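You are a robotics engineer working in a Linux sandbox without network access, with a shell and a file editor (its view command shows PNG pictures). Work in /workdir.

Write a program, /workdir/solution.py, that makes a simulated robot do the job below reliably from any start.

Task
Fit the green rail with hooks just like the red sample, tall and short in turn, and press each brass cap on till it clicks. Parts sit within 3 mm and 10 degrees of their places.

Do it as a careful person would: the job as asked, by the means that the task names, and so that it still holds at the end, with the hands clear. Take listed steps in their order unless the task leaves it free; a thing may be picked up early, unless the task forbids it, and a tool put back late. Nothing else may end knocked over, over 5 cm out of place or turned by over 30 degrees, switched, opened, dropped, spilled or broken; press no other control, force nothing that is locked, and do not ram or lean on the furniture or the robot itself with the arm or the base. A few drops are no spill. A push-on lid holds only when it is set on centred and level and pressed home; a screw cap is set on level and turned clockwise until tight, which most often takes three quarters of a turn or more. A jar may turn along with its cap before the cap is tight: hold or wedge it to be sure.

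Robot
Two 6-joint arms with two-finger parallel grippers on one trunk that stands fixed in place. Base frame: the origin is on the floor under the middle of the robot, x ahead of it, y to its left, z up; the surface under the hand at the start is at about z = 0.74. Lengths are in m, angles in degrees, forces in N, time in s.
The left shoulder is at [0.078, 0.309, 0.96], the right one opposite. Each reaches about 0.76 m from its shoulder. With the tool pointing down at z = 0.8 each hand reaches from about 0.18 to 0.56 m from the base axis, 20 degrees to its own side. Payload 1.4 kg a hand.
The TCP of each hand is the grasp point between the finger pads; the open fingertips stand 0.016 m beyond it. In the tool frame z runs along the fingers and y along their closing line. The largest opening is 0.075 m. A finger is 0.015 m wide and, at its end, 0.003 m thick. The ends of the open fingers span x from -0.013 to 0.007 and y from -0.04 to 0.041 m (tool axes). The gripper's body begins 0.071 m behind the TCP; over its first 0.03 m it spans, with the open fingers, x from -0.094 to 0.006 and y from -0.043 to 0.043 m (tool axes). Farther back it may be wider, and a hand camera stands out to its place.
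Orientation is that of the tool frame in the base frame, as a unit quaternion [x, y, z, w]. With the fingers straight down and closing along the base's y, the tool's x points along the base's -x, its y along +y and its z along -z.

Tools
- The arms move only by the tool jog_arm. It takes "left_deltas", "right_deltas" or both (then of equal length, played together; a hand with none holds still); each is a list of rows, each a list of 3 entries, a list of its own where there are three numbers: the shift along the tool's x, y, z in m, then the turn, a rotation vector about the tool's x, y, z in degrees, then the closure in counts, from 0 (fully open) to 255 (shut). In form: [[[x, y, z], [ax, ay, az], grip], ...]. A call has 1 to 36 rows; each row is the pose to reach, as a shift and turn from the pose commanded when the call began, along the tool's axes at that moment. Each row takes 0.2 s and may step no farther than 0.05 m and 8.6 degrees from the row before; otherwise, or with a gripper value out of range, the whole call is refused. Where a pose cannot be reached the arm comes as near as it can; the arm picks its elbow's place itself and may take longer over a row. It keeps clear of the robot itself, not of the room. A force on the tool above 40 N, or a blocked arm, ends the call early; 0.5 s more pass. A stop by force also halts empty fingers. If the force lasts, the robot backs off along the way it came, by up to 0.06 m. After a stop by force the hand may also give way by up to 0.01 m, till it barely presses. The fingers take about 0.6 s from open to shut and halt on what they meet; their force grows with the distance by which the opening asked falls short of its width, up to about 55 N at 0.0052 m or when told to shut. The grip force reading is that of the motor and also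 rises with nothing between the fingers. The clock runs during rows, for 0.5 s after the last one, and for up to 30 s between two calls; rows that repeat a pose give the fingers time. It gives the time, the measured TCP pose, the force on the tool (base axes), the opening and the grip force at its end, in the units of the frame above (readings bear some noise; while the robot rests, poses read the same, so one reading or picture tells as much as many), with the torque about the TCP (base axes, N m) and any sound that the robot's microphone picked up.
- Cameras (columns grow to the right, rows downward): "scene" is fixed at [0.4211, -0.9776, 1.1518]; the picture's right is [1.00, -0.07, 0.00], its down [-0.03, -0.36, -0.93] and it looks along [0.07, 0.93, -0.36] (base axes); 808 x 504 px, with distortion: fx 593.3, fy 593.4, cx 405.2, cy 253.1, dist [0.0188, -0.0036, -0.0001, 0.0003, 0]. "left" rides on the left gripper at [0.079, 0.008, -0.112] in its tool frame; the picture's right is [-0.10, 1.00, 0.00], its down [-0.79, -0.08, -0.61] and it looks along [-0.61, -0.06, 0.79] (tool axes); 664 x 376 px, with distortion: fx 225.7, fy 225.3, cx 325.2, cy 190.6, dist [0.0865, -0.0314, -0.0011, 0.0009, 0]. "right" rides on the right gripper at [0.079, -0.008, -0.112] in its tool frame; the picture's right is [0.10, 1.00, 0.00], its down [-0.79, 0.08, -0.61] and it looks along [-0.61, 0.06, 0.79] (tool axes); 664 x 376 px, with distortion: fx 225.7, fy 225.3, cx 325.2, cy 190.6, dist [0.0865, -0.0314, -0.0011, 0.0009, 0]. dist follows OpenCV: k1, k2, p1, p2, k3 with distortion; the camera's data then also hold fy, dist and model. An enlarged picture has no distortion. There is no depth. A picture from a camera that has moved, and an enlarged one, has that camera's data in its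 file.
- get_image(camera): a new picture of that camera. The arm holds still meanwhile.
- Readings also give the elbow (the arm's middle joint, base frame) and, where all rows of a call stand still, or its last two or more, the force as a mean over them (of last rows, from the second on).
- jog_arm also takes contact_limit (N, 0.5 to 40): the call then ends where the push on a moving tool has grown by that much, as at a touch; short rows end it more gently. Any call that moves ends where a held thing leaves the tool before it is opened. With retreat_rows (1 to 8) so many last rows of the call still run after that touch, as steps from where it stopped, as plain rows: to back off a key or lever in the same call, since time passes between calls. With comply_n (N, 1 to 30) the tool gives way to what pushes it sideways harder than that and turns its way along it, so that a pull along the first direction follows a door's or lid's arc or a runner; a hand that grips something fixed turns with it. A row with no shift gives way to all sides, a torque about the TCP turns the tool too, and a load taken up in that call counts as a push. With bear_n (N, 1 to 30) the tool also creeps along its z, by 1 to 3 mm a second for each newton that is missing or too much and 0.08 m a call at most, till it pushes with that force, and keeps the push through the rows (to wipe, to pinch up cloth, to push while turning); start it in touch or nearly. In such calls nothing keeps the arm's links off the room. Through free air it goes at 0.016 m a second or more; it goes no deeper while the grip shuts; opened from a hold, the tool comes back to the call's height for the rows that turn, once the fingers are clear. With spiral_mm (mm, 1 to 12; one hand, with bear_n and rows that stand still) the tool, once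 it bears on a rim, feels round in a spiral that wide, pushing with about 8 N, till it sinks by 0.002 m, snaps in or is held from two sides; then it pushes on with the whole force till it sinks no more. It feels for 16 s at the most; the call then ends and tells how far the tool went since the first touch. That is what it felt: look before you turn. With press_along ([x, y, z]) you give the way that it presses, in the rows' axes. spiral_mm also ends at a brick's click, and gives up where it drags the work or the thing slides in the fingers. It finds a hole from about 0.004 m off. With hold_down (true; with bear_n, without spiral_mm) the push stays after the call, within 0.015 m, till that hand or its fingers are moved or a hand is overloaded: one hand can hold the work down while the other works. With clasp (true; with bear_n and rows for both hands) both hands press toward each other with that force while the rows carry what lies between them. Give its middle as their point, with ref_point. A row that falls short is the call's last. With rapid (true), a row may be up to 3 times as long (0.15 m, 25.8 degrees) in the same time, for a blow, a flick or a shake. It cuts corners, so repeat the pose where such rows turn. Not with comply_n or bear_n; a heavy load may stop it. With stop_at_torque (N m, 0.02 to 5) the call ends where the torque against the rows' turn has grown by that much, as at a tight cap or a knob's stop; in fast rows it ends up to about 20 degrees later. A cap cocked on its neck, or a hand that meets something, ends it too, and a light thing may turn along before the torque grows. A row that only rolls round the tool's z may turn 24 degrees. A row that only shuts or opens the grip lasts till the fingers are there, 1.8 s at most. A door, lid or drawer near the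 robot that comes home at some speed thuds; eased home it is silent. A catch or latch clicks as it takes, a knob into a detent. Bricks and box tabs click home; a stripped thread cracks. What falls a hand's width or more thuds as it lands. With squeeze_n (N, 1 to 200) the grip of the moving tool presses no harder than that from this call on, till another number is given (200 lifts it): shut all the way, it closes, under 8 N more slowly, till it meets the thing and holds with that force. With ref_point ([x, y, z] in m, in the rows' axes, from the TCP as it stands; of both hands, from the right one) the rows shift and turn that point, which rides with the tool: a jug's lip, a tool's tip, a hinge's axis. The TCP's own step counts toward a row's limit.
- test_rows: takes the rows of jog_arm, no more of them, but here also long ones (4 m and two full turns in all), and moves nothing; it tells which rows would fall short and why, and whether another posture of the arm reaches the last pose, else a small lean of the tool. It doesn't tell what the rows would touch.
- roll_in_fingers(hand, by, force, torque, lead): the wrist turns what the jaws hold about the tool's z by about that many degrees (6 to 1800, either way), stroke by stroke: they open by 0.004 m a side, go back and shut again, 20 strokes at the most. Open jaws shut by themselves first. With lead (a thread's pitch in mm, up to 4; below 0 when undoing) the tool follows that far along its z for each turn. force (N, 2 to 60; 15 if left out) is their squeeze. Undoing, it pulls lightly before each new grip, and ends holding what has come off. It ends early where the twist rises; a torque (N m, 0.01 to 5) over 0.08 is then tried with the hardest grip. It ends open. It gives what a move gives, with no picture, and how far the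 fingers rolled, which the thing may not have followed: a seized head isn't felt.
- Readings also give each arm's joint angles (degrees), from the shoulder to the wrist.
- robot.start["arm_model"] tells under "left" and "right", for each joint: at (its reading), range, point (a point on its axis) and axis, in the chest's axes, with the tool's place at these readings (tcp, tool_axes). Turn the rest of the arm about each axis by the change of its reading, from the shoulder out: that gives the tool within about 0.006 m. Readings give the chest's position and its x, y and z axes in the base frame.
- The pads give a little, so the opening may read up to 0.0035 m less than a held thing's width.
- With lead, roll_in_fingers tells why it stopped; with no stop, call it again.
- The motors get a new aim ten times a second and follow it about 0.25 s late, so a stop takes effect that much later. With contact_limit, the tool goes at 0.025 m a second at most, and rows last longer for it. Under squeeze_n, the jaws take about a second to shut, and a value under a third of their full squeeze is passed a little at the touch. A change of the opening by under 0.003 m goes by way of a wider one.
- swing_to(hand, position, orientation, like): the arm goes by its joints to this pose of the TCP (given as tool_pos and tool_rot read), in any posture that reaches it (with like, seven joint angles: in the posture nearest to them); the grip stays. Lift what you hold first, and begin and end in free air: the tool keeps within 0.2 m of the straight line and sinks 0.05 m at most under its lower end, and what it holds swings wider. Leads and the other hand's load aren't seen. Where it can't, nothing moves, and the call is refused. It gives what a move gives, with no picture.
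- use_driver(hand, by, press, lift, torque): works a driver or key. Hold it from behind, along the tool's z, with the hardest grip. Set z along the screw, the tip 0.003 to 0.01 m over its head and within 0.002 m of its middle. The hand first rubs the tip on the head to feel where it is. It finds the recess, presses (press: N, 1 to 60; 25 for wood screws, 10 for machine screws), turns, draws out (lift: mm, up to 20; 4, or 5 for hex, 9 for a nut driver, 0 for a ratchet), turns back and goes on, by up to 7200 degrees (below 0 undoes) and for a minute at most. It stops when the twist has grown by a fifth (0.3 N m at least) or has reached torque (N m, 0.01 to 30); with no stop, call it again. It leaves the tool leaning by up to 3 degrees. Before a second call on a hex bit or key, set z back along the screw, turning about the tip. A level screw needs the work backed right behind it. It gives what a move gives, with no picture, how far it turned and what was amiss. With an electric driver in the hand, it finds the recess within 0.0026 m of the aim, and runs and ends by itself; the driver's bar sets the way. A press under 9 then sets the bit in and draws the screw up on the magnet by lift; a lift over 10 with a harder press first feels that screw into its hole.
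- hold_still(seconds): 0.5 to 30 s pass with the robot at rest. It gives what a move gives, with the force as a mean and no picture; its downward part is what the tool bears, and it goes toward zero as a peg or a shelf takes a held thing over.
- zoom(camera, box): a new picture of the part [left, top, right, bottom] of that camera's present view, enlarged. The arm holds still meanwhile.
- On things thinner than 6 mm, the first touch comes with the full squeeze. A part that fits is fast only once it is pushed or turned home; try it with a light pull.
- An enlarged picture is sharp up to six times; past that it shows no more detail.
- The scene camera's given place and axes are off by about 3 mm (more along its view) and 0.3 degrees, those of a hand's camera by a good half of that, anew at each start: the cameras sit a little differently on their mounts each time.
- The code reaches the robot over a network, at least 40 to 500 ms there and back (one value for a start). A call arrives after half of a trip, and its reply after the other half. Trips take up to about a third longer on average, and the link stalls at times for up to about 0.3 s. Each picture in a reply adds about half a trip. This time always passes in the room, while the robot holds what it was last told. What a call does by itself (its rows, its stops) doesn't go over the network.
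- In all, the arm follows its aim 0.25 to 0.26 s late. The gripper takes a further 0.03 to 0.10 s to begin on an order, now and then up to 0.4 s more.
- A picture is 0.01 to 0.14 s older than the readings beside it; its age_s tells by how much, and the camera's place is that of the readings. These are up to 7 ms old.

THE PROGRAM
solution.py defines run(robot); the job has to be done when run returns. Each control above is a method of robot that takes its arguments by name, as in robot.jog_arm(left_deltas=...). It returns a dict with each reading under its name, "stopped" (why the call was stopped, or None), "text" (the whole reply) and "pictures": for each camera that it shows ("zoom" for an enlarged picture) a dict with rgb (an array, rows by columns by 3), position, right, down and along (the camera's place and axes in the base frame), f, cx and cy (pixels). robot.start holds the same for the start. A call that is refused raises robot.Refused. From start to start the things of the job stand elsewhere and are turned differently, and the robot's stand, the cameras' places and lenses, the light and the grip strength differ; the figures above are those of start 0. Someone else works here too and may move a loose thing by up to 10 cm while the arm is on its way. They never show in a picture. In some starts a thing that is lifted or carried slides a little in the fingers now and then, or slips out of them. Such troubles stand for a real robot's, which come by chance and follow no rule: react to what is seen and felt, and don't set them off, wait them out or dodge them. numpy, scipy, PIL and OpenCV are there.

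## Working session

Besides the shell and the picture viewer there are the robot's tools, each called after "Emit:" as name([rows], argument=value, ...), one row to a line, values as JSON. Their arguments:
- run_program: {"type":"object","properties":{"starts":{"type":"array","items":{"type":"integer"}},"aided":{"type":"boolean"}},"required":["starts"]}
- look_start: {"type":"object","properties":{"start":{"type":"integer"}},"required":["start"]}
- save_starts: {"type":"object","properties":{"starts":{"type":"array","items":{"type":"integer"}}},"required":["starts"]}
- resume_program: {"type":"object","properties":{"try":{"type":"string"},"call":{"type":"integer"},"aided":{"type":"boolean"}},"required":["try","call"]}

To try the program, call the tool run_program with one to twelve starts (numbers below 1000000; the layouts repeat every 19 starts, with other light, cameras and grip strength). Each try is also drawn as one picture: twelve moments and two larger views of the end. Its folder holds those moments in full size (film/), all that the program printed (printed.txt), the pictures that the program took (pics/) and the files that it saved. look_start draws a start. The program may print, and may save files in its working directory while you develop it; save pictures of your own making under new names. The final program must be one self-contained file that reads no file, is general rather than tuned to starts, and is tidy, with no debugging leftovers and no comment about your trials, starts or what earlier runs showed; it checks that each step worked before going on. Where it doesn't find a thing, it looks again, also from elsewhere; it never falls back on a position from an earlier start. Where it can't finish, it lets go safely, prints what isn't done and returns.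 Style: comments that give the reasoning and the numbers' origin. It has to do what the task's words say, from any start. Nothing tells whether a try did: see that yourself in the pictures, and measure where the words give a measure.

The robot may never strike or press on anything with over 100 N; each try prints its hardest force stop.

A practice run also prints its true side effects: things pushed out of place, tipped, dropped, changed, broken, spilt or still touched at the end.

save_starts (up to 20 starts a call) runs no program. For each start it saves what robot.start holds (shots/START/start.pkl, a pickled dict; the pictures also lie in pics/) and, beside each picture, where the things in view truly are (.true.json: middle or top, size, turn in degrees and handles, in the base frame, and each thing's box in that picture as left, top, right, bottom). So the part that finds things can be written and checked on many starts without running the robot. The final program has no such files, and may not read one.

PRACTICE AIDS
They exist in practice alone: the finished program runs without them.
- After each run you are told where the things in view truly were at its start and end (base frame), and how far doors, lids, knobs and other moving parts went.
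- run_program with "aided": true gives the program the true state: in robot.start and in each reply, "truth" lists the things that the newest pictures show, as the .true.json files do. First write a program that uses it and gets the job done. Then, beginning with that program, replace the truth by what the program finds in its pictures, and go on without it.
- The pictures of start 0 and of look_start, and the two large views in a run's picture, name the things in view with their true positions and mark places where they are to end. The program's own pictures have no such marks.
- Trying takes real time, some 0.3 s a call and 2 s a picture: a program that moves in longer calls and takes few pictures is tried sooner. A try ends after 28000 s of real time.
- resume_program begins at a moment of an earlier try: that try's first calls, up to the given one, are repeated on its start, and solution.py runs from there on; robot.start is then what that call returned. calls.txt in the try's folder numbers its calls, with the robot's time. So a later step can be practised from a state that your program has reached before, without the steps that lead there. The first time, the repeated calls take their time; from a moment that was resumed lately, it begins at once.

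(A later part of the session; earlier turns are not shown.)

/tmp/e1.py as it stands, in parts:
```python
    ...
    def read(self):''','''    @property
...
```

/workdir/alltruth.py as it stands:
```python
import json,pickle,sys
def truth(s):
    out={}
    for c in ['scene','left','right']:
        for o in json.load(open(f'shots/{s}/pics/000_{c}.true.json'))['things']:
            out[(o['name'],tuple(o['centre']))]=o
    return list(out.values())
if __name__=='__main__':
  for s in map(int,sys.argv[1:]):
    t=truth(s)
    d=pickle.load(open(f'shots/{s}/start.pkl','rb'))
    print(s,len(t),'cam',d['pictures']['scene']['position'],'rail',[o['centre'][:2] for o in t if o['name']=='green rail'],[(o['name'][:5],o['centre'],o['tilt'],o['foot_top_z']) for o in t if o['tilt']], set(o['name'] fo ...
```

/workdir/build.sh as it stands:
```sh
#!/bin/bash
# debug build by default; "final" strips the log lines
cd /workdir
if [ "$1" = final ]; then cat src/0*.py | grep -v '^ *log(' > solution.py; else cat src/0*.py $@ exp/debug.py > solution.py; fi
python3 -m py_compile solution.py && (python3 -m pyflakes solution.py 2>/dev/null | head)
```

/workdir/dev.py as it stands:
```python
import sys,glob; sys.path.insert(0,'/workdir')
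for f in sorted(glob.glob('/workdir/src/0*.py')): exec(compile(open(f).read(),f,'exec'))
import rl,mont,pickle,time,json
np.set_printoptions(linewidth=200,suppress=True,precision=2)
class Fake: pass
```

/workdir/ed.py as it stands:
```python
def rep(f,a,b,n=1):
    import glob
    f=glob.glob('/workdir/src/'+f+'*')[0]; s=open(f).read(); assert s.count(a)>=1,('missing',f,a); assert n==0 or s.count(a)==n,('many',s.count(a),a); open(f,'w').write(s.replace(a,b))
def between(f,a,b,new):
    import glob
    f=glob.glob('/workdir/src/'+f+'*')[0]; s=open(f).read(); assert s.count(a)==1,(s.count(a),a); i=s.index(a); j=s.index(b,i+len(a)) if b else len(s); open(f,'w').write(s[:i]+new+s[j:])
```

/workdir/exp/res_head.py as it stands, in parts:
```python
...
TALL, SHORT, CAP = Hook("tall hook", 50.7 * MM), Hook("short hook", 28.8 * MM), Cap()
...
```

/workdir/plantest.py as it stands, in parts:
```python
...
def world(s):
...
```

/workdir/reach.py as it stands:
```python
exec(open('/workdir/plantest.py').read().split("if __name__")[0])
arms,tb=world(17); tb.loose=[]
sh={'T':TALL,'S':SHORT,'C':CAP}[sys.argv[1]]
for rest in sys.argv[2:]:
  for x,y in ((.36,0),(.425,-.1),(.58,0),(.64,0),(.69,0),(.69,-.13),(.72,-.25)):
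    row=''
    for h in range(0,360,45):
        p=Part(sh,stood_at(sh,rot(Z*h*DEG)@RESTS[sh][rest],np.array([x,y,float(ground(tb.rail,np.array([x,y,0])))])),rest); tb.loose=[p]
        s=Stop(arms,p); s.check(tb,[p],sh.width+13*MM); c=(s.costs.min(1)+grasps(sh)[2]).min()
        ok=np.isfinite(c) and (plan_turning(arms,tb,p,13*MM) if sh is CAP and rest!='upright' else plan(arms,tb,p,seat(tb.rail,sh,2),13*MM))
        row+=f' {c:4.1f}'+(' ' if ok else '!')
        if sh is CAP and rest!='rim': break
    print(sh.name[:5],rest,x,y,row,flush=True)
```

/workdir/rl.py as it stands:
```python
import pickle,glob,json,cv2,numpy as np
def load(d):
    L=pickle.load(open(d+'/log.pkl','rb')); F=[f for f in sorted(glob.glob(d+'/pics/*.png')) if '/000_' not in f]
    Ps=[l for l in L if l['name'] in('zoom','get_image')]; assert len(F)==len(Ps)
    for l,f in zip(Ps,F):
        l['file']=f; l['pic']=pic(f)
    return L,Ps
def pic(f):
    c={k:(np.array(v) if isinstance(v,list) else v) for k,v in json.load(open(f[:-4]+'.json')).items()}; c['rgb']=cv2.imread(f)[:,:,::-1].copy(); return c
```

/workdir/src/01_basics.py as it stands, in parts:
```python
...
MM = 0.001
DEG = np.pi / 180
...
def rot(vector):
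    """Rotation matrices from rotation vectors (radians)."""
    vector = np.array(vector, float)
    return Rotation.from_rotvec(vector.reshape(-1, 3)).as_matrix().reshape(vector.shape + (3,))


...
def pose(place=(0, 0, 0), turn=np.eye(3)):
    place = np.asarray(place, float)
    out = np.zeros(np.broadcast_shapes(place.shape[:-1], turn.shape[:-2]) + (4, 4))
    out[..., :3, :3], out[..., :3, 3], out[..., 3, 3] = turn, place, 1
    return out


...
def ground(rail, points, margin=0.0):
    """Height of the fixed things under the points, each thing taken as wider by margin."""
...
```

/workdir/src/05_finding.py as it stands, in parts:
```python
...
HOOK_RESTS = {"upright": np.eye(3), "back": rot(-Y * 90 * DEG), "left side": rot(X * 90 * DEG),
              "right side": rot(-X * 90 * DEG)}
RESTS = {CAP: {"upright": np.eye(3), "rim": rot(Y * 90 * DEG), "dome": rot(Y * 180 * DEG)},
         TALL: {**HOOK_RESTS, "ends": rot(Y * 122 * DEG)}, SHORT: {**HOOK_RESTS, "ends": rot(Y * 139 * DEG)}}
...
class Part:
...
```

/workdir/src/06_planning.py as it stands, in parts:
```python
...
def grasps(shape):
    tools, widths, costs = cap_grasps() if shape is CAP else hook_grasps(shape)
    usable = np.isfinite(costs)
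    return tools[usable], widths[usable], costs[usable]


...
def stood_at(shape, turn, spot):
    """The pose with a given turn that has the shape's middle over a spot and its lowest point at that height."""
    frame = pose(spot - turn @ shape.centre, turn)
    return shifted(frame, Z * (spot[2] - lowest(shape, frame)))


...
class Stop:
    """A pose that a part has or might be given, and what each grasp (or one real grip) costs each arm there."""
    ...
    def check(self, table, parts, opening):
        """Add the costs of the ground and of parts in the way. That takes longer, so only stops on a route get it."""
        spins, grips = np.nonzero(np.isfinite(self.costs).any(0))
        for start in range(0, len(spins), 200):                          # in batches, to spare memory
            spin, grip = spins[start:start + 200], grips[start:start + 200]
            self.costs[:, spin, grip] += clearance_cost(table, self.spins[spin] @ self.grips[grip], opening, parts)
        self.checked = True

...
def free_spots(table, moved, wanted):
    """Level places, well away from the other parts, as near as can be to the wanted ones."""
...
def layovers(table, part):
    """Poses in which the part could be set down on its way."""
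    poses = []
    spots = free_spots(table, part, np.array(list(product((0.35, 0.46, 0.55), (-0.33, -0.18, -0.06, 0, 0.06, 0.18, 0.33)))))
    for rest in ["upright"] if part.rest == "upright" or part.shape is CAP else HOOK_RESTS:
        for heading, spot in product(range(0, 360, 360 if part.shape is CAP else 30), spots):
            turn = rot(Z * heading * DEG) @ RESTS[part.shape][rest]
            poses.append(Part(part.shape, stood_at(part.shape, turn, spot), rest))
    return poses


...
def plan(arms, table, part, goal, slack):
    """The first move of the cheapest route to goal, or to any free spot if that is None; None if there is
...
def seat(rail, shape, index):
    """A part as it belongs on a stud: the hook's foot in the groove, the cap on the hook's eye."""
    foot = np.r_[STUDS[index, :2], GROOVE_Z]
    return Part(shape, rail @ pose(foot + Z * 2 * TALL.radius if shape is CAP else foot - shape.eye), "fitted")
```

```bash
cd /workdir && cat src/05_finding.py; cat plantest.py
```

```text
# ---------------------------------------------------------------- finding things

# The ways in which a part can rest on a flat surface, as turns from the way it stands on the rail.
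HOOK_RESTS = {"upright": np.eye(3), "back": rot(-Y * 90 * DEG), "left side": rot(X * 90 * DEG),
              "right side": rot(-X * 90 * DEG)}
RESTS = {CAP: {"upright": np.eye(3), "rim": rot(Y * 90 * DEG), "dome": rot(Y * 180 * DEG)},
         TALL: {**HOOK_RESTS, "ends": rot(Y * 122 * DEG)}, SHORT: {**HOOK_RESTS, "ends": rot(Y * 139 * DEG)}}

# How far a pose may be off before a fit (x, y, z, then the turns about them).
RESTING = np.r_[10 * MM, 10 * MM, 4 * MM, 0.7 * DEG, 0.7 * DEG, 20 * DEG]
LEANING = np.r_[10 * MM, 10 * MM, 4 * MM, np.full(3, 20 * DEG)]
SEEN_BEFORE = np.r_[np.full(3, 2.5 * MM), np.full(3, 0.7 * DEG)]
STILL_THERE = 0.4                            # least match of a part at its known pose, even in deep shade
CLOSE = 2.4 / MM                             # pixels per metre from which a view counts as close


def find_rail(picture):
    """The rail's pose from the green patch of its size, or None."""
    outlines, _ = cv2.findContours((picture.green > 0.22).astype(np.uint8), cv2.RETR_LIST, cv2.CHAIN_APPROX_NONE)
    for outline in sorted(outlines, key=cv2.contourArea, reverse=True)[:12]:
        plan = picture.at_height(outline[:, 0], RAIL_Z - 2 * MM)[:, :2].astype(np.float32)
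        middle, (a, b), angle = cv2.minAreaRect(plan)
        if 0.365 < max(a, b) < 0.45 and 0.045 < min(a, b) < 0.08 and cv2.contourArea(plan) > 0.65 * a * b:
            heading = (angle + (90 if a > b else 0) + 90) % 180 - 90
            return pose([*middle, 0], rot(Z * heading * DEG))
    return None


class Part:
    def __init__(self, shape, frame, rest, pictures=()):
        self.shape, self.pose, self.pictures = shape, frame, list(pictures)
        self.rest = rest                     # a key of RESTS, "leaning", "held" or "fitted"
        self.match = 0.0                     # how well its shape fitted the newest of its pictures

    @property
    def centre(self):
        return apply(self.pose, self.shape.centre)

    @property
    def points(self):
        return apply(self.pose, self.shape.points)

    def refitted(self, picture):
        """Its pose in another picture, whose camera is not placed quite alike."""
        return refine(self.shape, picture, self.pose, SEEN_BEFORE, (6, 4, 3, 2, 1.5, 1, 1))

    def match_in(self, picture):
        return self.shape.match(picture, self.refitted(picture))

    @cached_property
    def sure(self):
        """Whether close views bear its pose out: one for a part that stands upright, else two."""
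        close = [picture for picture in self.pictures if picture.project(self.centre)[1] > CLOSE]
        return sum(self.match_in(picture) > self.shape.good_match for picture in close) > (self.rest != "upright")

    def gap(self, rail):
        """How far it floats over the ground."""
        return (self.points[:, 2] - self.shape.radius - ground(rail, self.points, -1.5 * MM)).min()

    def has_prop(self, rail, others):
        """Whether a step or another part is near enough to lean on."""
        step = ground(rail, self.points, 6 * MM).max() > ground(rail, self.points, -6 * MM).min()
        on_rail = ground(rail, self.centre) == RAIL_Z
        return step or on_rail or any(cdist(self.points, other.points).min() < 6 * MM for other in others)


def set_on(picture, shape, turns, pixel, level):
    """Poses with the given turns that touch a level surface and have their middle at a pixel."""
    lowest = ((shape.points - shape.centre) @ np.swapaxes(turns, -1, -2))[..., 2].min(-1) - shape.radius
    return pose(picture.at_height(pixel, level - lowest) - turns @ shape.centre, turns)


def levels_at(picture, rail, pixel):
    """The surfaces that a thing at a pixel may stand on: more than one near the board's edge."""
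    near = picture.at_height(pixel, BOARD_Z + 5 * MM) + np.array([0 * X, X, -X, Y, -Y]) * 0.02
    return [level for level in np.unique(ground(rail, near)) if level not in (FRAME_Z, STAND_Z)] or [TABLE_Z]


def hook_guesses(picture, rail, steel, box, leaning):
    """The likeliest few poses of a hook within a box of the steel map, by trying them all coarsely."""
    pixel = box[:2] + box[2:] / 2
    scale = picture.project(picture.at_height(pixel, BOARD_Z + 0.01))[1]
    wide = cv2.GaussianBlur(np.sqrt(steel), (0, 0), 1.3 * MM * scale)
    span = np.maximum(box[2:] / 2 - 18 * MM * scale, 0) + 12 * MM * scale
    shifts = np.array(list(product(*(np.arange(-s, s, max(2 * MM * scale, s / (7 if leaning else 12))) for s in span))))
    pixel = np.average(np.argwhere(steel)[:, ::-1], axis=0, weights=steel[steel > 0])
    levels, guesses, random = levels_at(picture, rail, pixel), [], np.random.default_rng(0)

    def scores(shape, turns, shifts):
        """For each turn (last axis) and shift: how much more wire lies on steel than off it."""
        pixels = picture.project(apply(set_on(picture, shape, turns, pixel, levels[0]), shape.points[::3]))[0]
        spots = (pixels[..., 0] + 1j * pixels[..., 1]).astype(np.complex64)
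        # Points that fall together in the picture share one vote.
        votes = 1 / (abs(spots[:, None] - spots[:, :, None]) < 2.4 * MM * scale).sum(2)
        return np.array([dot(picture.sample(wide, pixels + shift[..., None, :]) - 0.22, votes) for shift in shifts])

    for shape in (TALL, SHORT):
        if leaning:
            groups = {"leaning": Rotation.random(2000, random_state=0).as_matrix()}
        else:
            groups = {name: rot(np.outer(np.arange(0, 360, 8) * DEG, Z)) @ turn for name, turn in RESTS[shape].items()}
        for rest, turns in groups.items():
            table = scores(shape, turns, shifts)
            best = np.argsort(-table.max(0))[:120 if leaning else 1]
            turns, places, values = turns[best], shifts[table.argmax(0)[best]], table.max(0)[best]
            # So few turns in space lie some 15 degrees apart, so each of the best climbs on by small trials.
            for size in np.geomspace(1, 0.2, 150 if leaning else 0):
                new_turns = rot(random.normal(0, 10 * DEG * size, (len(best), 3))) @ turns
                new_places = places + random.normal(0, 2.5 * MM * scale * size, places.shape)
                new_values = scores(shape, new_turns, [new_places])[0]
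                up = new_values > values
                turns[up], places[up], values[up] = new_turns[up], new_places[up], new_values[up]
            guesses += [(values[i], shape, rest, turns[i], pixel + places[i]) for i in np.argsort(-values)[:8]]
    guesses.sort(key=lambda guess: -guess[0])
    return [(shape, rest, set_on(picture, shape, turn, at, level))
            for _, shape, rest, turn, at in guesses[:12 if leaning else 4] for level in levels]


def cap_guesses(picture, rail, pixel, leaning):
    headings = rot(np.outer(np.arange(0, 360, 60) * DEG, Z))
    if leaning:
        turns = [("leaning", heading @ rot(Y * tilt * DEG)) for heading in headings for tilt in (40, 140)]
    else:
        turns = [(rest, RESTS[CAP][rest]) for rest in ("upright", "dome")]
        turns += [("rim", heading @ RESTS[CAP]["rim"]) for heading in headings]
    return [(CAP, rest, set_on(picture, CAP, turn, pixel, level))
            for rest, turn in turns for level in levels_at(picture, rail, pixel)]


def hole_evidence(picture, frame):
    """-0.5 to 0.5: whether a cap's hole shows its sharp rim where this pose has it; 0 if it faces away."""
    if unit(frame[:3, 3] - picture.camera[:3, 3]) @ frame[:3, 2] < 0.3:
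        return 0.0
    points = apply(frame, CAP.circle * (CAP.hole_radius - 0.5 * MM))
    normals = picture.normals(points, np.cross(Z, CAP.circle) @ frame[:3, :3].T)
    count = int(0.9 * MM * picture.scale) + 2
    light = picture.profiles(picture.light, points, normals, np.arange(-count, count + 1) / picture.scale)
    sharpness = np.median(abs(np.diff(light, 2, axis=1)).max(1))
    return np.clip((sharpness - 0.03) / 0.05, 0, 1) - 0.5


def evidence(picture, shape, frame, free):
    """How well a pose explains a picture, about 1 at best. free: the pixels that no other part takes."""
    if shape is CAP:
        return shape.match(picture, frame) + 0.4 * hole_evidence(picture, frame)
    scale = picture.project(apply(frame, shape.centre))[1]
    steel = picture.steel[shape.cover(picture, frame, 0.0) & free & (picture.clear > 0)]
    # A short hook shows about 280 square millimetres of wire.
    return (np.sqrt(steel) - 0.4).sum() / scale ** 2 / (0.6 * 280 * MM ** 2)


def best_fit(guesses, pictures, free, rail, others):
    """Fit the guesses to the newest picture (the first); earlier ones help to choose among the best."""
    fits = []
    for shape, rest, frame in guesses:
        frame = refine(shape, pictures[0], frame, LEANING if rest == "leaning" else RESTING, (5, 4, 3, 2, 1.5, 1, 1))
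        part = Part(shape, frame, rest, pictures)
        # Parts neither float nor sink, most stand upright, and none leans on nothing.
        doubt = max(abs(part.gap(rail)) - 4 * MM, 0) / (40 * MM) + {"upright": 0, "leaning": 0.07, "rim": 0.1}.get(rest, 0.03)
        doubt += 0.25 * (rest == "leaning" and not part.has_prop(rail, others))
        fits.append([evidence(pictures[0], shape, frame, free), doubt, part])
    fits = sorted(fits, key=lambda fit: fit[1] - fit[0])[:6]
    for fit in fits:
        part = fit[2]
        # Its size in one picture gives the distance less well than the ground on which it lies.
        sight = part.centre - pictures[0].camera[:3, 3]
        part.match = part.shape.match(pictures[0], part.pose)
        part.pose = shifted(part.pose, -sight * np.clip(part.gap(rail), -8 * MM, 8 * MM) / sight[2])
        earlier = [max(evidence(old, part.shape, part.refitted(old), True), 0) for old in pictures[1:]]
        fit[0] = np.average([fit[0]] + earlier, weights=[picture.project(part.centre)[1] ** 2 for picture in pictures])
    score, doubt, part = max(fits, key=lambda fit: fit[0] - fit[1])
    return score - doubt, part


class Table:
    """What is known of the parts: those still loose, and those on the rail."""

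    def __init__(self, rail):
        self.rail, self.loose, self.fitted = rail, [], []
        self.mishaps = []                    # the hand's pose wherever a step went wrong

    def obstacles(self, but=None):
        return [part for part in self.loose + self.fitted if part is not but]

    def in_play(self, place):
        """Whether a loose part may be there: on the table, and not at the sample."""
        return place[0] > STAND_X and abs(place[1]) < 0.85 and apply(inv(self.rail), place)[0] < SAMPLE_X

    def observe(self, picture):
        """Bring the list of loose parts up to date for all that a picture shows well."""
        free = np.ones(picture.clear.shape, bool)
        for part in self.fitted:
            if picture.shows(part.points).any():
                free &= ~part.shape.cover(picture, part.pose, 2.5 * MM)
        studs = np.ones(free.shape, np.uint8)
        for pixel, scale in zip(*picture.project(apply(self.rail, STUDS - Z * 2 * MM))):
            cv2.circle(studs, (int(pixel[0]), int(pixel[1])), int(5 * MM * scale), 0, -1)
        found = self.find_caps(picture, free)
        found += self.find_hooks(picture, free & (studs > 0))
        for old in list(self.loose):
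            again = [new for new in found if (new.shape is CAP) == (old.shape is CAP)
                     and np.linalg.norm(new.centre - old.centre) < 0.015]
            if not again and (not self.well_seen(picture, old.points, 0.97) or self.trace_of(picture, old)):
                continue
            # From some sides a hook hides itself or mirrors the table. Such a view does not overrule a good one.
            telling = any(new.match > new.shape.good_match or (new.shape, new.rest) == (old.shape, old.rest) for new in again)
            if not telling and old.sure and old.match_in(picture) > STILL_THERE:
                found = [new for new in found if new not in again]
            else:
                self.loose.remove(old)
        self.loose += found

    @staticmethod
    def well_seen(picture, points, share):
        """In view, from no flatter than 17 degrees, and with the wire over two pixels wide."""
        sight = points.mean(0) - picture.camera[:3, 3]
        sharp = picture.f / np.linalg.norm(sight) > 0.9 / MM
        return sharp and unit(sight)[2] < -0.3 and picture.shows(points).mean() >= share

    @staticmethod
    def trace_of(picture, part):
        """Whether its metal, or brass that hides it, is still where it was."""
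        layer = picture.brass if part.shape is CAP else np.maximum(picture.steel, picture.brass)
        return layer[part.shape.cover(picture, part.pose, MM)].mean() > (0.45 if part.shape is CAP else 0.3)

    def identify(self, picture, free, place, is_cap, guesses):
        """The part that best explains a patch. guesses(leaning) gives the poses to start from."""
        known = [part for part in self.loose if (part.shape is CAP) == is_cap
                 and np.linalg.norm(np.cross(part.centre - place, unit(place - picture.camera[:3, 3]))) < 0.02]
        known.sort(key=lambda part: np.linalg.norm(part.centre - place))
        starts = [(part.shape, part.rest, part.pose) for part in known] + guesses(False)
        others = self.obstacles(known[0] if known else None)
        # If it has moved, the earlier pictures mislead: then the new one must do alone.
        for earlier in [part.pictures[:2] for part in known[:1] if part.pictures] + [[]]:
            score, part = best_fit(starts, [picture] + earlier, free, self.rail, others)
            if part.match < 0.9 or part.rest != "upright" or part.has_prop(self.rail, others):
                other = best_fit(guesses(True), [picture] + earlier, free, self.rail, others)
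                part = other[1] if other[0] > score else part
            if part.match > part.shape.least_match:
                return part
        return None

    def find_caps(self, picture, free):
        mask = ((picture.brass > 0.45) & free & (picture.clear > 0)).astype(np.uint8)
        cv2.drawContours(mask, cv2.findContours(mask, cv2.RETR_EXTERNAL, cv2.CHAIN_APPROX_NONE)[0], -1, 1, -1)
        found = []
        for _ in range(12):
            depth = cv2.distanceTransform(np.pad(mask, 1), cv2.DIST_L2, 5)[1:-1, 1:-1]
            _, radius, _, pixel = cv2.minMaxLoc(depth)
            if radius < 4:
                break
            place = picture.at_height(pixel, BOARD_Z + 4 * MM)
            cv2.circle(mask, pixel, int(radius * 1.2), 0, -1)
            # The thickest place of a cap's patch is 7 to 11 mm from its edge, less if a highlight cuts in.
            if radius < 4.5 * MM * picture.project(place)[1] or not self.in_play(place):
                continue
            if not self.well_seen(picture, place + CAP.points - CAP.centre, 0.8):
                continue
            part = self.identify(picture, free, place, True, lambda leaning: cap_guesses(picture, self.rail, pixel, leaning))
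            if part and all(np.linalg.norm(part.centre - other.centre) > 12 * MM for other in found):
                found.append(part)
                cover = CAP.cover(picture, part.pose, 0.7 * MM)
                mask[cover], free[cover] = 0, False
        return found

    def find_hooks(self, picture, free):
        found, left = [], free.copy()
        gap = np.ones((int(5 * MM * picture.scale) + 1,) * 2, np.uint8)     # joins a hook's pieces
        for _ in range(10):
            steel = picture.steel * left
            strong = cv2.medianBlur(((steel > 0.6) & (picture.colour < 0.3)).astype(np.uint8), 3)
            count, labels, boxes, middles = cv2.connectedComponentsWithStats(cv2.dilate(strong, gap))
            places = picture.at_height(np.nan_to_num(middles), BOARD_Z + 6 * MM)
            areas = np.bincount(labels[strong > 0], minlength=count) / picture.project(places)[1] ** 2
            areas *= [self.in_play(place) and self.well_seen(picture, place[None], 0.0) for place in places]
            best = areas.argmax()
            if areas[best] < 50 * MM ** 2:
                break
            patch = cv2.dilate((labels == best).astype(np.uint8), gap, iterations=14) * steel
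            part = self.identify(picture, free, places[best], False,
                                 lambda leaning: hook_guesses(picture, self.rail, patch, boxes[best, :4], leaning))
            cover = part.shape.cover(picture, part.pose, 1.2 * MM) if part else None
            if part and self.well_seen(picture, part.points, 0.8) and evidence(picture, part.shape, part.pose, free) > 0.3:
                found.append(part)
                free, left = free & ~cover, left & ~cover
            else:
                left &= labels != best
        return found


exec(open('/workdir/dev.py').read())
from alltruth import truth
SH={'tall wire hook':TALL,'short wire hook':SHORT,'brass dome cap':CAP}
def world(s):
    d=pickle.load(open(f'shots/{s}/start.pkl','rb')); r=Fake(); r.start=d
    arms=[Arm(r,'left'),Arm(r,'right')]; sh=d['pictures']['scene']
    T={(o['name'],tuple(o['centre'])):o for o in truth(s)+truth(s+19)}.values()
    t=[o['centre'] for o in T if o['name']=='green rail']
    rail=pose([*t[0][:2],0]) if t else pose([0.453,0.05,0])
    tb=Table(rail)
    for o in T:
        if o['name'] in SH:
            shp=SH[o['name']]; rest='upright'
            if o['tilt']>20: rest='dome' if shp is CAP else ('back' if s==12 else 'right side')
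            if shp is CAP and o['tilt']<60: rest='upright'
            R=rot(Z*(o['yaw']+90)*DEG)@RESTS[shp][rest]
            mid=(shp.points.max(0)+shp.points.min(0))/2
            f=pose(o['centre'],R)@pose(-mid); f=shifted(f,Z*(ground(rail,apply(f,shp.points)).max()-lowest(shp,f)))
            tb.loose.append(Part(shp,f,rest,[]))
    return arms,tb
def route(arms,tb,p,g):
    out=[]
    for n in range(5):
        m=plan(arms,tb,p,g,13*MM) or plan(arms,tb,p,g,7*MM)
        if m is None: out.append('NONE'); break
        out.append(f"[{m.arm.side[0]} w{m.width*1000:.0f} lean{np.arccos(-m.tool[2,2])/DEG:.0f} room{m.arm.room(m.tool)/DEG:.0f} {m.result.rest}]")
        if m.result is g: break
        tb.loose.remove(p); p=m.result; tb.loose.append(p)
    tb.loose.remove(p); return out
if __name__=='__main__':
  for s in map(int,sys.argv[1:]):
    arms,tb=world(s)
    for shp,idx in ((TALL,(0,2,4)),(SHORT,(1,3))):
        for i,p in zip(idx,sorted([p for p in tb.loose if p.shape is shp],key=lambda p:p.centre[1])):
            g=seat(tb.rail,shp,i); r=route(arms,tb,p,g); tb.fitted.append(g)
            if any('w14' not in x for x in r) or len(r)>2: print(s,shp.name[:5],i,p.rest,(p.centre[:2]*100).round(),*r,flush=True)
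```

```bash
cd /workdir && cat src/04_arm.py
```

```text
# ---------------------------------------------------------------- arms

class Linkage:
    """Closed-form kinematics: a turret, three parallel hinges, a sideways hinge and a roll."""

    def __init__(self, start, side):
        model, chest = start["arm_model"][side], np.array(start["chest position"])
        real = [0, 1, 3, 4, 5, 6]                        # the third of the seven entries is a dummy
        points, axes = np.array(model["point"])[real] + chest, np.array(model["axis"])[real]
        tool = pose(model["tcp"] + chest, np.array(model["tool_axes"]).T)
        wrist = points[5] + axes[5] * dot(points[4] - points[5], axes[5])
        self.base = np.r_[points[0, :2], points[1, 2]]
        self.lengths = np.linalg.norm(np.diff([self.base, *points[1:4], wrist], axis=0), axis=1)
        self.wrist = apply(inv(tool), wrist)
        now = self.angles(tool)
        signs = np.sign(dot(self.chain(now)[1], axes))
        travel = (np.array(model["range"])[real] - np.array(model["at"])[real, None]) * DEG
        self.low, self.high = np.sort(now[:, None] + signs[:, None] * travel, axis=1).T
        self.low[2] = 14 * DEG                           # a straighter elbow is near the singular pose

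    def angles(self, tool):
        """Joint angles, elbow up, for one or many tool poses. Out of reach, the elbow is straight."""
        offset, upper, lower, drop = self.lengths
        wrist, z = apply(tool, self.wrist) - self.base, tool[..., :3, 2]
        out = unit(wrist * [1, 1, 0])
        hinge = np.cross(Z, out)
        cross = unit(np.cross(hinge, z))
        link = np.cross(cross, hinge)
        r, h = dot(wrist - drop * link, out) - offset, (wrist - drop * link)[..., 2]
        elbow = np.arccos(np.clip((r ** 2 + h ** 2 - upper ** 2 - lower ** 2) / (2 * upper * lower), -1, 1))
        shoulder = np.arctan2(r, h) - np.arctan2(lower * np.sin(elbow), upper + lower * np.cos(elbow))
        sideways = np.arcsin(np.clip(dot(z, hinge), -1, 1))
        pitch = np.pi - np.arctan2(dot(link, out), -link[..., 2]) - shoulder - elbow
        roll = np.arctan2(dot(np.cross(cross, tool[..., :3, 0]), z), dot(cross, tool[..., :3, 0]))
        return np.stack([np.arctan2(out[..., 1], out[..., 0]), shoulder, elbow, pitch, sideways, roll], -1)

    def chain(self, angles):
        """The tool's pose, and each joint's axis and a point on it."""
        place, turn, axes, points = self.base, np.eye(3), [], []
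        links = np.r_[self.lengths, 0, 0][:, None] * [X, Z, Z, Z, Z, Z]
        for angle, axis, link in zip(angles, (Z, Y, Y, Y, -X, Z), links):
            axes.append(turn @ axis)
            points.append(place)
            turn = turn @ rot(axis * angle)
            place = place + turn @ link
        return pose(place - turn @ self.wrist, turn), np.array(axes), np.array(points)

    def room(self, angles):
        """The least angle that any joint has left; negative out of reach."""
        return np.minimum(angles - self.low, self.high - angles).min(-1)


class Calibration:
    """A Kalman filter for how far the hand truly is from where the motors say."""
    # What each error may be, in the order of the columns of effects(); sized from fits to rail views.
    SPREAD = np.r_[np.array([2.0, 0.6, 0.6, 2.5, 2.5, 3.5]) * DEG,    # the joints' zeros
                   np.array([0.6, 0.4, 1.0, 0.4]) * DEG,              # their sag under the arm's weight
                   np.full(3, 12 * MM), 0.4 * DEG, 1.0 * DEG,         # the arm's foot against the rail
                   np.full(3, 1.0 * MM), np.full(2, 0.3 * DEG),       # the camera against the hand
                   np.full(3, 0.5 * MM), np.full(3, 0.1 * DEG)]       # the rest, which holds only nearby

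    def __init__(self, linkage):
        self.linkage = linkage
        self.forget()

    def forget(self):
        self.errors, self.covariance = np.zeros(len(self.SPREAD)), np.diag(self.SPREAD ** 2)

    def effects(self, read, centre):
        """The twist of the hand about centre that each error causes."""
        _, axes, points = self.linkage.chain(self.linkage.angles(read))
        tcp, tool_axes = read[:3, 3], read[:3, :3].T

        def turns(about, through):
            return np.c_[np.cross(about, centre - through), about]

        def shifts(along):
            return np.c_[along, np.zeros((3, 3))]

        # Rough masses (kg) of upper arm, forearm, wrist and hand: only the pattern of the torques matters.
        middles = [points[1:3].mean(0), points[2:4].mean(0), points[4], points[4] + 0.06 * tool_axes[2]]
        masses = [1.4, 1.0, 0.7, 0.7]
        torques = [sum(m * np.cross(Z, c - points[j + 1]) @ axes[j + 1] for m, c in zip(masses[j:], middles[j:]))
                   for j in range(4)]
        loads = np.array(torques) / [1.0, 0.8, 0.2, 0.1]              # as shares of their usual size
        joints = turns(axes, points)
        return np.vstack([joints, joints[1:5] * loads[:, None], shifts(np.eye(3)), turns([X, Y], points[0]),
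                          shifts(tool_axes), turns(tool_axes[:2], tcp), shifts(np.eye(3)), turns(np.eye(3), tcp)]).T

    def true(self, read, errors=None):
        twist = self.effects(read, read[:3, 3]) @ (self.errors if errors is None else errors)
        return twisted(read, twist, read[:3, 3])

    def to_read(self, true):
        """What the motors must read for the hand to be truly at a pose."""
        read = true
        for _ in range(3):
            read = true @ inv(self.true(read)) @ read
        return read

    def motor_angles(self, tools):
        """The motors' angles for many true poses at once, by the largest errors only."""
        foot = twisted(np.eye(4), np.r_[self.errors[10:15], 0], self.linkage.base)
        return self.linkage.angles(inv(foot) @ tools) - self.errors[:6]

    def travelled(self, distance):
        """Let the part that holds only nearby fade over some 0.2 m."""
        keep = np.ones(len(self.SPREAD))
        keep[-6:] = np.exp(-distance / 0.2)
        self.errors = self.errors * keep
        self.covariance = self.covariance * np.outer(keep, keep) + np.diag(self.SPREAD ** 2 * (1 - keep ** 2))

    def touched(self, read, point, height):
        """Take in that a point of the hand (tool frame) bears on a surface. False if that cannot be."""
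        slope = self.effects(read, apply(read, point))[2]
        miss = height - apply(self.true(read), point)[2]
        log("touch", apply(read, point), "miss", round(miss * 1000, 1), "sigma", round(1000 * np.sqrt(slope @ self.covariance @ slope), 1))
        if abs(miss) > 11 * MM:
            return False
        gain = self.covariance @ slope / (slope @ self.covariance @ slope + (0.4 * MM) ** 2)
        self.errors = self.errors + gain * miss
        self.covariance = self.covariance - np.outer(gain, slope @ self.covariance)
        return True

    def learn(self, picture, rail, bare_studs, reaches, guess=None):
        """Take in a picture of the rail, and correct that picture's camera. False if no rail fits."""
        firmness, errors = inv(self.covariance), self.errors if guess is None else guess
        # A narrow rail tells little about the tilt round its length, however many marks it gives.
        doubt = np.diag(np.r_[np.full(3, 0.2 * MM), np.array([0.15, 2.0, 0.15]) * DEG] ** 2)
        fits = False
        for reach in np.array(reaches) * MM:
            picture.camera = self.true(picture.read, errors) @ picture.mount
            marks = rail_marks(picture, rail, reach, bare_studs)
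            found = marks[3] > 0
            if found.sum() < 15:
                break
            centre = marks[0][found].mean(0)
            effects = self.effects(picture.read, centre)
            matrix, vector = normal_equations(picture, marks, centre, reach)
            soften = inv(np.eye(6) * max(1.0, reach / MM / 2) ** 2 + matrix @ doubt)
            total = firmness + effects.T @ soften @ matrix @ effects
            errors = errors + np.linalg.solve(total, firmness @ (self.errors - errors) - effects.T @ soften @ vector)
        else:
            fits = bool(np.median(abs(marks[2][found])) < 0.6 * MM + 0.7 / picture.scale)
        if fits:
            self.errors, self.covariance = errors, inv(total)
        picture.camera = self.true(picture.read) @ picture.mount
        return fits


class Arm:
    """One arm with its camera. Poses that go in and come out are true ones, not the motors' readings."""
    ROW_SHIFT, ROW_TURN = 0.035, 7 * DEG         # per row; jog_arm allows 0.05 m and 8.6 degrees
    STIFFNESS = 2.5 / MM                         # newtons of push for each metre that the arm lags its command

    def __init__(self, robot, side):
        self.robot, self.side = robot, side
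        self.note(robot.start)
        self.sign = 1 if side == "left" else -1
        self.linkage = Linkage(robot.start, side)
        self.calibration = Calibration(self.linkage)
        self.lens = robot.start["pictures"][side]
        self.mount = self.given_mount = inv(self.read) @ camera_pose(self.lens)
        self.gains = np.ones(3, np.float32)
        self.command, self.grip = self.read, 0
        self.held = None                         # a Part, with its pose in the tool frame
        self.gripped = 0.0                       # the opening at which it was taken
        self.clicks = 0

    def note(self, reply):
        """Take in the readings of a reply."""
        turn = Rotation.from_quat(reply[self.side + "_tool_rot"]).as_matrix()
        self.read = pose(reply[self.side + "_tool_pos"], turn)
        self.opening = reply[self.side + "_opening"]
        self.push = reply[self.side + "_ft_force"][2]            # upward on the hand, good to 2 or 3 N

    @property
    def tool(self):
        return self.calibration.true(self.read)

    @property
    def carried(self):
        """The held part, with its pose in the base frame."""
        return Part(self.held.shape, self.tool @ self.held.pose, "held")

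    def room(self, tools):
        return self.linkage.room(self.calibration.motor_angles(tools))

    def paced(self, commands):
        """More rows wherever the elbow moves while it is fairly straight. If its cotangent changes by over
        0.1 a row, the hand can swing centimetres off its readings, and takes a second or two to come back."""
        poses = [self.command] + commands
        elbows = np.maximum(self.linkage.angles(np.array(poses))[:, 2], self.linkage.low[2])
        counts = (abs(np.diff(1 / np.tan(elbows))) / 0.05).astype(int) + 1
        return [step for piece in zip(poses, commands, counts) for step in steps_between(*piece)]

    def play(self, commands, **options):
        """Send poses as rows."""
        commands = self.paced(commands)
        while commands:
            steps = inv(self.command) @ np.array(commands[:36])
            # A row's turn is a rotation vector from the call's start, so a call stays under half a turn.
            steps = steps[np.cumsum(np.linalg.norm(rotvec(steps), axis=1) > 150 * DEG) == 0]
            rows = [[step[:3, 3].tolist(), (rotvec(step) / DEG).tolist(), self.grip] for step in steps]
            reply = self.robot.jog_arm(**{self.side + "_deltas": rows}, **options)
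            self.note(reply)
            distance, angle = apart(self.command, commands[len(rows) - 1])
            self.calibration.travelled(distance + 0.2 * angle)
            self.command, commands = commands[len(rows) - 1], commands[len(rows):]
            self.clicks += bool(re.search("heard:.*(snap|click)", reply["text"]))
            if reply["stopped"] or "out of reach" in reply["text"]:
                self.command = self.read
                if "left the tool" in reply["text"]:
                    self.held = None
                raise Failed(reply["stopped"] or f"the {self.side} arm fell short of a pose")

    def line(self, goal, row_shift):
        """Commands from the present one straight to goal."""
        distance, angle = apart(self.command, goal)
        return steps_between(self.command, goal, int(max(distance / row_shift, angle / self.ROW_TURN)) + 1)

    def move(self, goal, row_shift=0.02):
        """Go straight to a pose; two more rows there let the soft joints come to rest."""
        goal = self.calibration.to_read(goal)
        self.play(self.line(goal, row_shift) + [goal] * 2)

    def rise(self):
        """Go straight up to the safe height."""
        self.move(self.raised(self.calibration.true(self.command)), 0.012)
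        self.resync()

    def resync(self):
        """The robot shifts its aim unasked after a push. In free air the reading shows where it now is."""
        distance, angle = apart(self.command, self.read)
        if distance > 3 * MM or angle > 1.2 * DEG:
            self.command = self.read

    def bottom(self, tool):
        """Height of the lowest point of the hand, with what it holds."""
        return apply(tool, np.vstack([hand_corners(self.opening)] + ([self.held.points] if self.held else [])))[:, 2].min()

    def raised(self, tool, height=CLEAR_Z):
        return shifted(tool, Z * max(0.0, height - self.bottom(tool)))

    def travel(self, goal, height=CLEAR_Z):
        """Go up to a safe height, across and down to a pose. Joints move evenly, so none leaves its range."""
        ends = [self.calibration.true(self.command), goal]
        up, over = (self.calibration.to_read(self.raised(end, height)) for end in ends)
        goal = self.calibration.to_read(goal)
        first, last = self.linkage.angles(up), self.linkage.angles(over)
        if min(self.linkage.room(last), self.linkage.room(self.linkage.angles(goal))) < 0:
            raise Failed(f"the {self.side} arm cannot reach a pose")
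        floor = min(self.bottom(up), self.bottom(over))
        across = [self.raised(self.linkage.chain(angles)[0], floor) for angles in np.linspace(first, last, 120)]
        commands = self.line(up, 0.025) if apart(self.command, up)[0] > MM else [self.command]
        for step, following in zip(across, across[1:]):
            distance, angle = apart(commands[-1], following)
            if distance > self.ROW_SHIFT or angle > self.ROW_TURN:
                commands.append(step)
        drop = over[:3, 3] - goal[:3, 3]
        count = int(np.ceil(np.linalg.norm(drop) / 0.02))
        commands += [over] + [shifted(goal, drop * i / count) for i in range(count - 1, 0, -1)] + [goal]
        self.play(commands)
        self.resync()

    def settle(self, goal, within=0.7 * MM):
        """Friction leaves the arm up to 2 mm off its command; move the command by what is missing."""
        goal = self.calibration.to_read(goal)
        for attempt in range(8):
            miss = apply(goal, Z * TIP_Z) - apply(self.read, Z * TIP_Z)
            if np.linalg.norm(miss) < within * (1 + attempt / 10) and apart(self.command, goal)[1] < 0.5 * DEG:
                break
            lead = apply(self.command, Z * TIP_Z) + 0.8 * miss - apply(goal, Z * TIP_Z)
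            command = shifted(goal, np.clip(lead, -6 * MM, 6 * MM))
            self.play(self.line(command, 0.02) + [command])

    def lower(self, depth, force, step=1.2 * MM, blind=0.0):
        """Go down by blind, then in steps till the hand pushes with force (N) or a click is heard.
        False if depth runs out first. Friction can feign a small force or lag, so it takes both, or a clear lag."""
        if blind:
            self.play(self.line(shifted(self.command, -Z * blind), 3 * MM))
        push, lag, clicks = self.push, (self.read - self.command)[2, 3], self.clicks
        for _ in range(int(np.ceil((depth - blind) / step))):
            self.play([shifted(self.command, -Z * step)])
            behind = (self.read - self.command)[2, 3] - lag
            log("      lower", round(apply(self.tool, Z * TIP_Z)[2] * 1000, 1), round(behind * 1000, 1), round(self.push - push, 1))
            if self.clicks > clicks or behind > (MM if self.push - push > force else 4 * MM + force / self.STIFFNESS):
                return True
        return False

    def set_opening(self, opening):
        """The opening that the next rows ask for."""
        self.grip = int(round(255 * np.clip(1 - opening / MAX_OPENING, 0, 1)))

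    def open_to(self, opening, **options):
        self.set_opening(opening)
        self.play([self.command] * 2, **options)

    def take(self, shape, frame, width, aim):
        """Close the fingers on a part. They centre it, so across them it lies as it would have at the aim."""
        self.open_to(0, squeeze_n=shape.squeeze)
        self.play([self.command])
        log("   shut", round(self.opening * 1000, 1), round(width * 1000, 1), "miss", (self.tool - aim)[:3, 3] * 1000)
        # The pads give by up to 3.5 mm.
        if not max(width - 4.5 * MM, 0.8 * MM) < self.opening < width + 3 * MM:
            raise Failed(f"the fingers missed the {shape.name}")
        held = inv(self.tool) @ frame
        held[1, 3] = (inv(aim) @ frame)[1, 3]
        self.held, self.gripped = Part(shape, held, "held"), self.opening

    def check_grip(self):
        if self.opening < min(self.gripped / 2, 1.5 * MM):
            self.held = None
            raise Failed("a part has slipped out of the fingers")

    def let_go(self, opening):
        """Open just enough, go straight up, and open wide."""
        self.held = None
        self.open_to(max(opening, self.opening))
        self.rise()
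        self.open_to(MAX_OPENING)

    def look(self, point, times):
        """An enlarged picture around a point."""
        direction = apply(inv(self.tool @ self.mount), point)
        shot = self.robot.zoom(camera=self.side, box=zoom_box(self.lens, direction, times))["pictures"]["zoom"]
        # The arm creeps on by up to 2 mm after a move; the picture's camera tells where it is by now.
        self.read = camera_pose(shot) @ inv(self.given_mount)
        picture = Picture(shot, self.tool @ self.mount, self.gains, direction[2])
        picture.read, picture.mount = self.read, self.mount
        picture.hide_hand(self.tool, self.opening)
        return picture

    def measure_mount(self):
        """How far the camera is off its given place, from where it sees the fingertips; None if unclear."""
        tips, tool = Fingertips(self.opening), self.tool
        picture = self.look(apply(tool, tips.centre), 4)
        picture.clear[:] = 1
        seen = refine(tips, picture, tool, np.r_[np.full(3, 3 * MM), np.full(3, 1e-5)], (6, 6, 4, 3, 2, 1, 1))
        _, _, offsets, weights = tips.marks(picture, seen, MM)
        return apply(inv(seen), tool[:3, 3]) if np.mean(weights * (abs(offsets) < 0.4 * MM)) > 0.75 else None
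```

```bash
cd /workdir && grep -h " MOVE" runs/*/dbg.txt | grep -c " ends " ; PYTHONPATH=. python3 - <<'E'
from ed import *
rep('06','''    for rest in ["upright"] if part.rest == "upright" or part.shape is CAP else HOOK_RESTS:
        for heading, spot in product(range(0, 360, 360 if part.shape is CAP else 30), spots):
            turn = rot(Z * heading * DEG) @ RESTS[part.shape][rest]
            poses.append(Part(part.shape, stood_at(part.shape, turn, spot), rest))
    return poses
''','''    rests = {"upright": np.eye(3)} if part.rest == "upright" or part.shape is CAP else dict(HOOK_RESTS)
    if part.shape is not CAP and part.pose[2, 2] < -0.4:
        # No wrist can turn an upside-down hook far enough. Let go 30 degrees short, it settles on its back.
        rests["leaning"] = rot(-Y * 120 * DEG)
    return [Part(part.shape, stood_at(part.shape, rot(Z * heading * DEG) @ turn, spot), rest)
            for (rest, turn), heading, spot in product(rests.items(), range(0, 360, 360 if part.shape is CAP else 30), spots)]
''')
rep('06','''    poses = []
    spots = free_spots(table, part''','''    spots = free_spots(table, part''')
E
cat dev.py | head -20; export OMP_NUM_THREADS=1; (timeout 500 python3 reach.py S ends > /tmp/r1.txt 2>&1 &) ; timeout 500 python3 reach.py T ends; sleep 5; cat /tmp/r1.txt
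```

```text
0
import sys,glob; sys.path.insert(0,'/workdir')
for f in sorted(glob.glob('/workdir/src/0*.py')): exec(compile(open(f).read(),f,'exec'))
import rl,mont,pickle,time,json
np.set_printoptions(linewidth=200,suppress=True,precision=2)
class Fake: pass
tall  ends 0.36 0   0.2!  0.0!  0.1!  0.0!  0.1!  0.0!  0.1!  0.0!
tall  ends 0.425 -0.1   0.4!  0.4!  0.2!  0.0!  0.0!  0.0!  0.0!  0.1!
tall  ends 0.58 0   1.0!  0.7!  4.1!  0.9!  1.0!  0.9!  4.1!  0.7!
tall  ends 0.64 0   1.9!  1.6!  inf!  1.6!  2.2!  1.6!  inf!  1.6!
tall  ends 0.69 0   5.1!  3.2!  inf!  3.6!  inf!  3.6!  inf!  3.2!
tall  ends 0.69 -0.13   1.6!  2.1!  inf!  inf!  1.6!  2.2!  inf!  inf!
tall  ends 0.72 -0.25   1.6!  3.9!  inf!  inf!  1.6!  3.8!  inf!  inf!
short ends 0.36 0   0.0!  0.0!  0.0!  0.0!  0.0!  0.0!  0.0!  0.0!
short ends 0.425 -0.1   0.0!  0.3!  0.0!  0.0!  0.0!  0.0!  0.0!  0.1!
short ends 0.58 0   1.0!  0.7!  4.6!  0.6!  0.6!  0.6!  4.6!  0.7!
short ends 0.64 0   2.2!  1.7!  inf!  1.7!  1.7!  1.7!  inf!  1.7!
short ends 0.69 0   inf!  4.4!  inf!  3.1!  inf!  3.1!  inf!  4.4!
short ends 0.69 -0.13   1.7!  2.3!  inf!  inf!  1.6!  1.8!  inf!  inf!
short ends 0.72 -0.25   1.7!  4.7!  inf!  inf!  1.7!  4.0!  inf!  inf!
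```

```bash
cd /workdir && export OMP_NUM_THREADS=1; cat > t3.py <<'E'
exec(open('/workdir/plantest.py').read().split("if __name__")[0])
arms,tb=world(17); tb.loose=[]
sh=SHORT; x,y=.425,-.1
p=Part(sh,stood_at(sh,RESTS[sh]['ends'],np.array([x,y,float(ground(tb.rail,np.array([x,y,0])))])),'ends'); tb.loose=[p]
s=Stop(arms,p); c0=s.costs.min(1)
print(np.isfinite(c0).sum(1))
from collections import Counter
C=Counter()
for o in layovers(tb,p):
    c=Stop(arms,o).costs.min(1); C[o.rest]+=np.isfinite(c+c0).any()
print(C)
print(plan(arms,tb,p,seat(tb.rail,sh,2),13*MM))
g=Stop(arms,seat(tb.rail,sh,2)); print(np.isfinite(g.costs).sum((1,2)), tb.rail)
E
python3 t3.py
```

```text
[109 234]
Counter({'right side': np.int64(105), 'leaning': np.int64(69), 'left side': np.int64(53), 'upright': np.int64(0), 'back': np.int64(0)})
None
[ 0 34] [[ 1.    0.    0.    0.5 ]
 [ 0.    1.    0.   -0.15]
 [ 0.    0.    1.    0.  ]
 [ 0.    0.    0.    1.  ]]
```

```bash
cd /workdir && export OMP_NUM_THREADS=1; cat > t3.py <<'E'
exec(open('/workdir/plantest.py').read().split("if __name__")[0])
arms,tb=world(17); tb.loose=[]
sh=SHORT; x,y=.425,-.1
def mk(rest,R): return Part(sh,stood_at(sh,R,np.array([x,y,float(ground(tb.rail,np.array([x,y,0])))])),rest)
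p=mk('ends',RESTS[sh]['ends']); tb.loose=[p]
op=sh.width+13*MM
s=Stop(arms,p); s.check(tb,[p],op); c0=s.costs.min(1)
print(np.isfinite(c0).sum(1))
from collections import Counter
C=Counter()
for o in layovers(tb,p):
    t=Stop(arms,o)
    if np.isfinite(t.costs.min(1)+c0).any():
        t.check(tb,[o],op); C[o.rest]+=np.isfinite(t.costs.min(1)+c0).any()
print(C)
for rest,R in list(HOOK_RESTS.items())+[('leaning',rot(-Y*120*DEG))]:
    p=mk(rest,R); tb.loose=[p]
    m=plan(arms,tb,p,seat(tb.rail,sh,2),13*MM); print(rest,m and m.result.rest)
E
python3 t3.py
```

```text
[28 53]
Counter()
upright fitted
back back
left side left side
right side right side
leaning back
```

```bash
cd /workdir && export OMP_NUM_THREADS=1; cat > t3.py <<'E'
exec(open('/workdir/plantest.py').read().split("if __name__")[0])
arms,tb=world(17); tb.loose=[]
print(arms[0].linkage.low/DEG,arms[0].linkage.high/DEG)
for sh in (SHORT,TALL):
  x,y=.38,-.1
  def mk(rest,R): return Part(sh,stood_at(sh,R,np.array([x,y,float(ground(tb.rail,np.array([x,y,0])))])),rest)
  T,W,C=grasps(sh); ang=np.round(np.arctan2(-T[:,0,2],-T[:,2,2])/DEG).astype(int); ac=W>13*MM
  print('all',np.unique(ang[ac]))
  op=sh.width+13*MM
  for rest,R in list(RESTS[sh].items())+[('leaning',rot(-Y*120*DEG))]:
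    if 'side' in rest: continue
    ok=np.zeros(len(T),bool)
    for h in range(0,360,45):
        p=mk(rest,rot(Z*h*DEG)@R); s=Stop(arms,p); s.check(tb,[p],op); ok|=np.isfinite(s.costs.min((0,1)))
    print(rest,np.unique(ang[ok&ac]))
E
python3 t3.py
```

```text
[-173.    -88.01   14.    -74.26  -88.   -117.99] [148.   117.99 161.27 101.74  88.   118.01]
all [-180 -177 -174 -171 -168 -165 -162 -159 -156 -153 -150 -144 -138 -132 -126 -120 -114 -108 -102  -96  -90  -84  -78  -72  -66  -60  -54  -48  -42  -36  -30  -24  -18  -12   -6    0    6    8   12
   18   24   30   36   42   48   54   60   66   72   78   84   90   96  102  108  114  120  126  132  138  144  150  156  162  168  174]
upright [-54 -48 -42 -36 -30 -24 -18 -12  -6   0   6  12  18  24  30  36  42  48  54  60]
back [ 36  42  48  54  60  66  72  78  84  90  96 102 108 114 120 126 132 138 144]
ends [-180 -174 -168 -162 -156 -150 -144 -138 -132 -126 -120 -114 -108 -102  -96  -90  -84  162  168  174]
leaning [ 60  66  72  78  84  90  96 102 108 114 120 126 132 138 144 150 156 162 168 174]
all [-180 -177 -174 -171 -168 -165 -162 -159 -156 -153 -150 -144 -138 -132 -126 -120 -114 -108 -102  -96  -90  -84  -78  -72  -66  -60  -54  -48  -42  -36  -30  -24  -18  -12   -6    0    6   12   18
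   24   30   36   42   48   54   60   66   72   78   84   90   96  102  108  114  120  126  132  138  144  150  156  162  168  174]
upright [-60 -54 -48 -42 -36 -30 -24 -18 -12  -6   0   6  12  18  24  30  36  42  48  54  60]
back [ 36  42  48  54  60  66  72  78  84  90  96 102 108 114 120 126 132 138 144]
ends [-180 -174 -168 -162 -156 -150 -144 -138 -132 -126 -120 -114 -108 -102  -96  -90  -84  -78  -72  -66  -60]
leaning [-180   60   66   72   78   84   90   96  102  108  114  120  126  132  138  144  150  156  162  168  174]
```

```bash
cd /workdir && PYTHONPATH=. python3 - <<'E'
from ed import *
rep('06','''        # No wrist can turn an upside-down hook far enough. Let go 30 degrees short, it settles on its back.
        rests["leaning"] = rot(-Y * 120 * DEG)
''','''        # No wrist can turn an upside-down hook all the way. Let go on its eye, it drops onto its foot from up to 62 degrees.
        rests = {**RESTS[part.shape], "leaning": rot(Y * 50 * DEG)}
''')
rep('06','else dict(HOOK_RESTS)','else HOOK_RESTS')
E
export OMP_NUM_THREADS=1; (timeout 560 python3 reach.py S ends > /tmp/r1.txt 2>&1 &) ; time timeout 560 python3 reach.py T ends; sleep 5; cat /tmp/r1.txt
```

```text
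tall  ends 0.36 0   0.2   0.0   0.1   0.0   0.1   0.0   0.1   0.0 
tall  ends 0.425 -0.1   0.4   0.4   0.2   0.0   0.0   0.0   0.0   0.1 
tall  ends 0.58 0   1.0   0.7   4.1   0.9   1.0   0.9   4.1   0.7 
tall  ends 0.64 0   1.9   1.6   inf!  1.6   2.2   1.6   inf!  1.6 
tall  ends 0.69 0   5.1   3.2   inf!  3.6   inf!  3.6   inf!  3.2 
tall  ends 0.69 -0.13   1.6   2.1   inf!  inf!  1.6   2.2   inf!  inf!
tall  ends 0.72 -0.25   1.6   3.9   inf!  inf!  1.6   3.8   inf!  inf!
short ends 0.36 0   0.0   0.0   0.0   0.0   0.0   0.0   0.0   0.0 
short ends 0.425 -0.1   0.0   0.3   0.0   0.0   0.0   0.0   0.0   0.1 
short ends 0.58 0   1.0   0.7   4.6   0.6   0.6   0.6   4.6   0.7 
short ends 0.64 0   2.2   1.7   inf!  1.7   1.7   1.7   inf!  1.7 
short ends 0.69 0   inf!  4.4   inf!  3.1   inf!  3.1   inf!  4.4 
short ends 0.69 -0.13   1.7   2.3   inf!  inf!  1.6   1.8   inf!  inf!
short ends 0.72 -0.25   1.7   4.7   inf!  inf!  1.7   4.0   inf!  inf!
real	3m56.125s
user	3m44.964s
sys	0m8.059s
```

```bash
cd /workdir && ./build.sh
```

```text
(no output)
```

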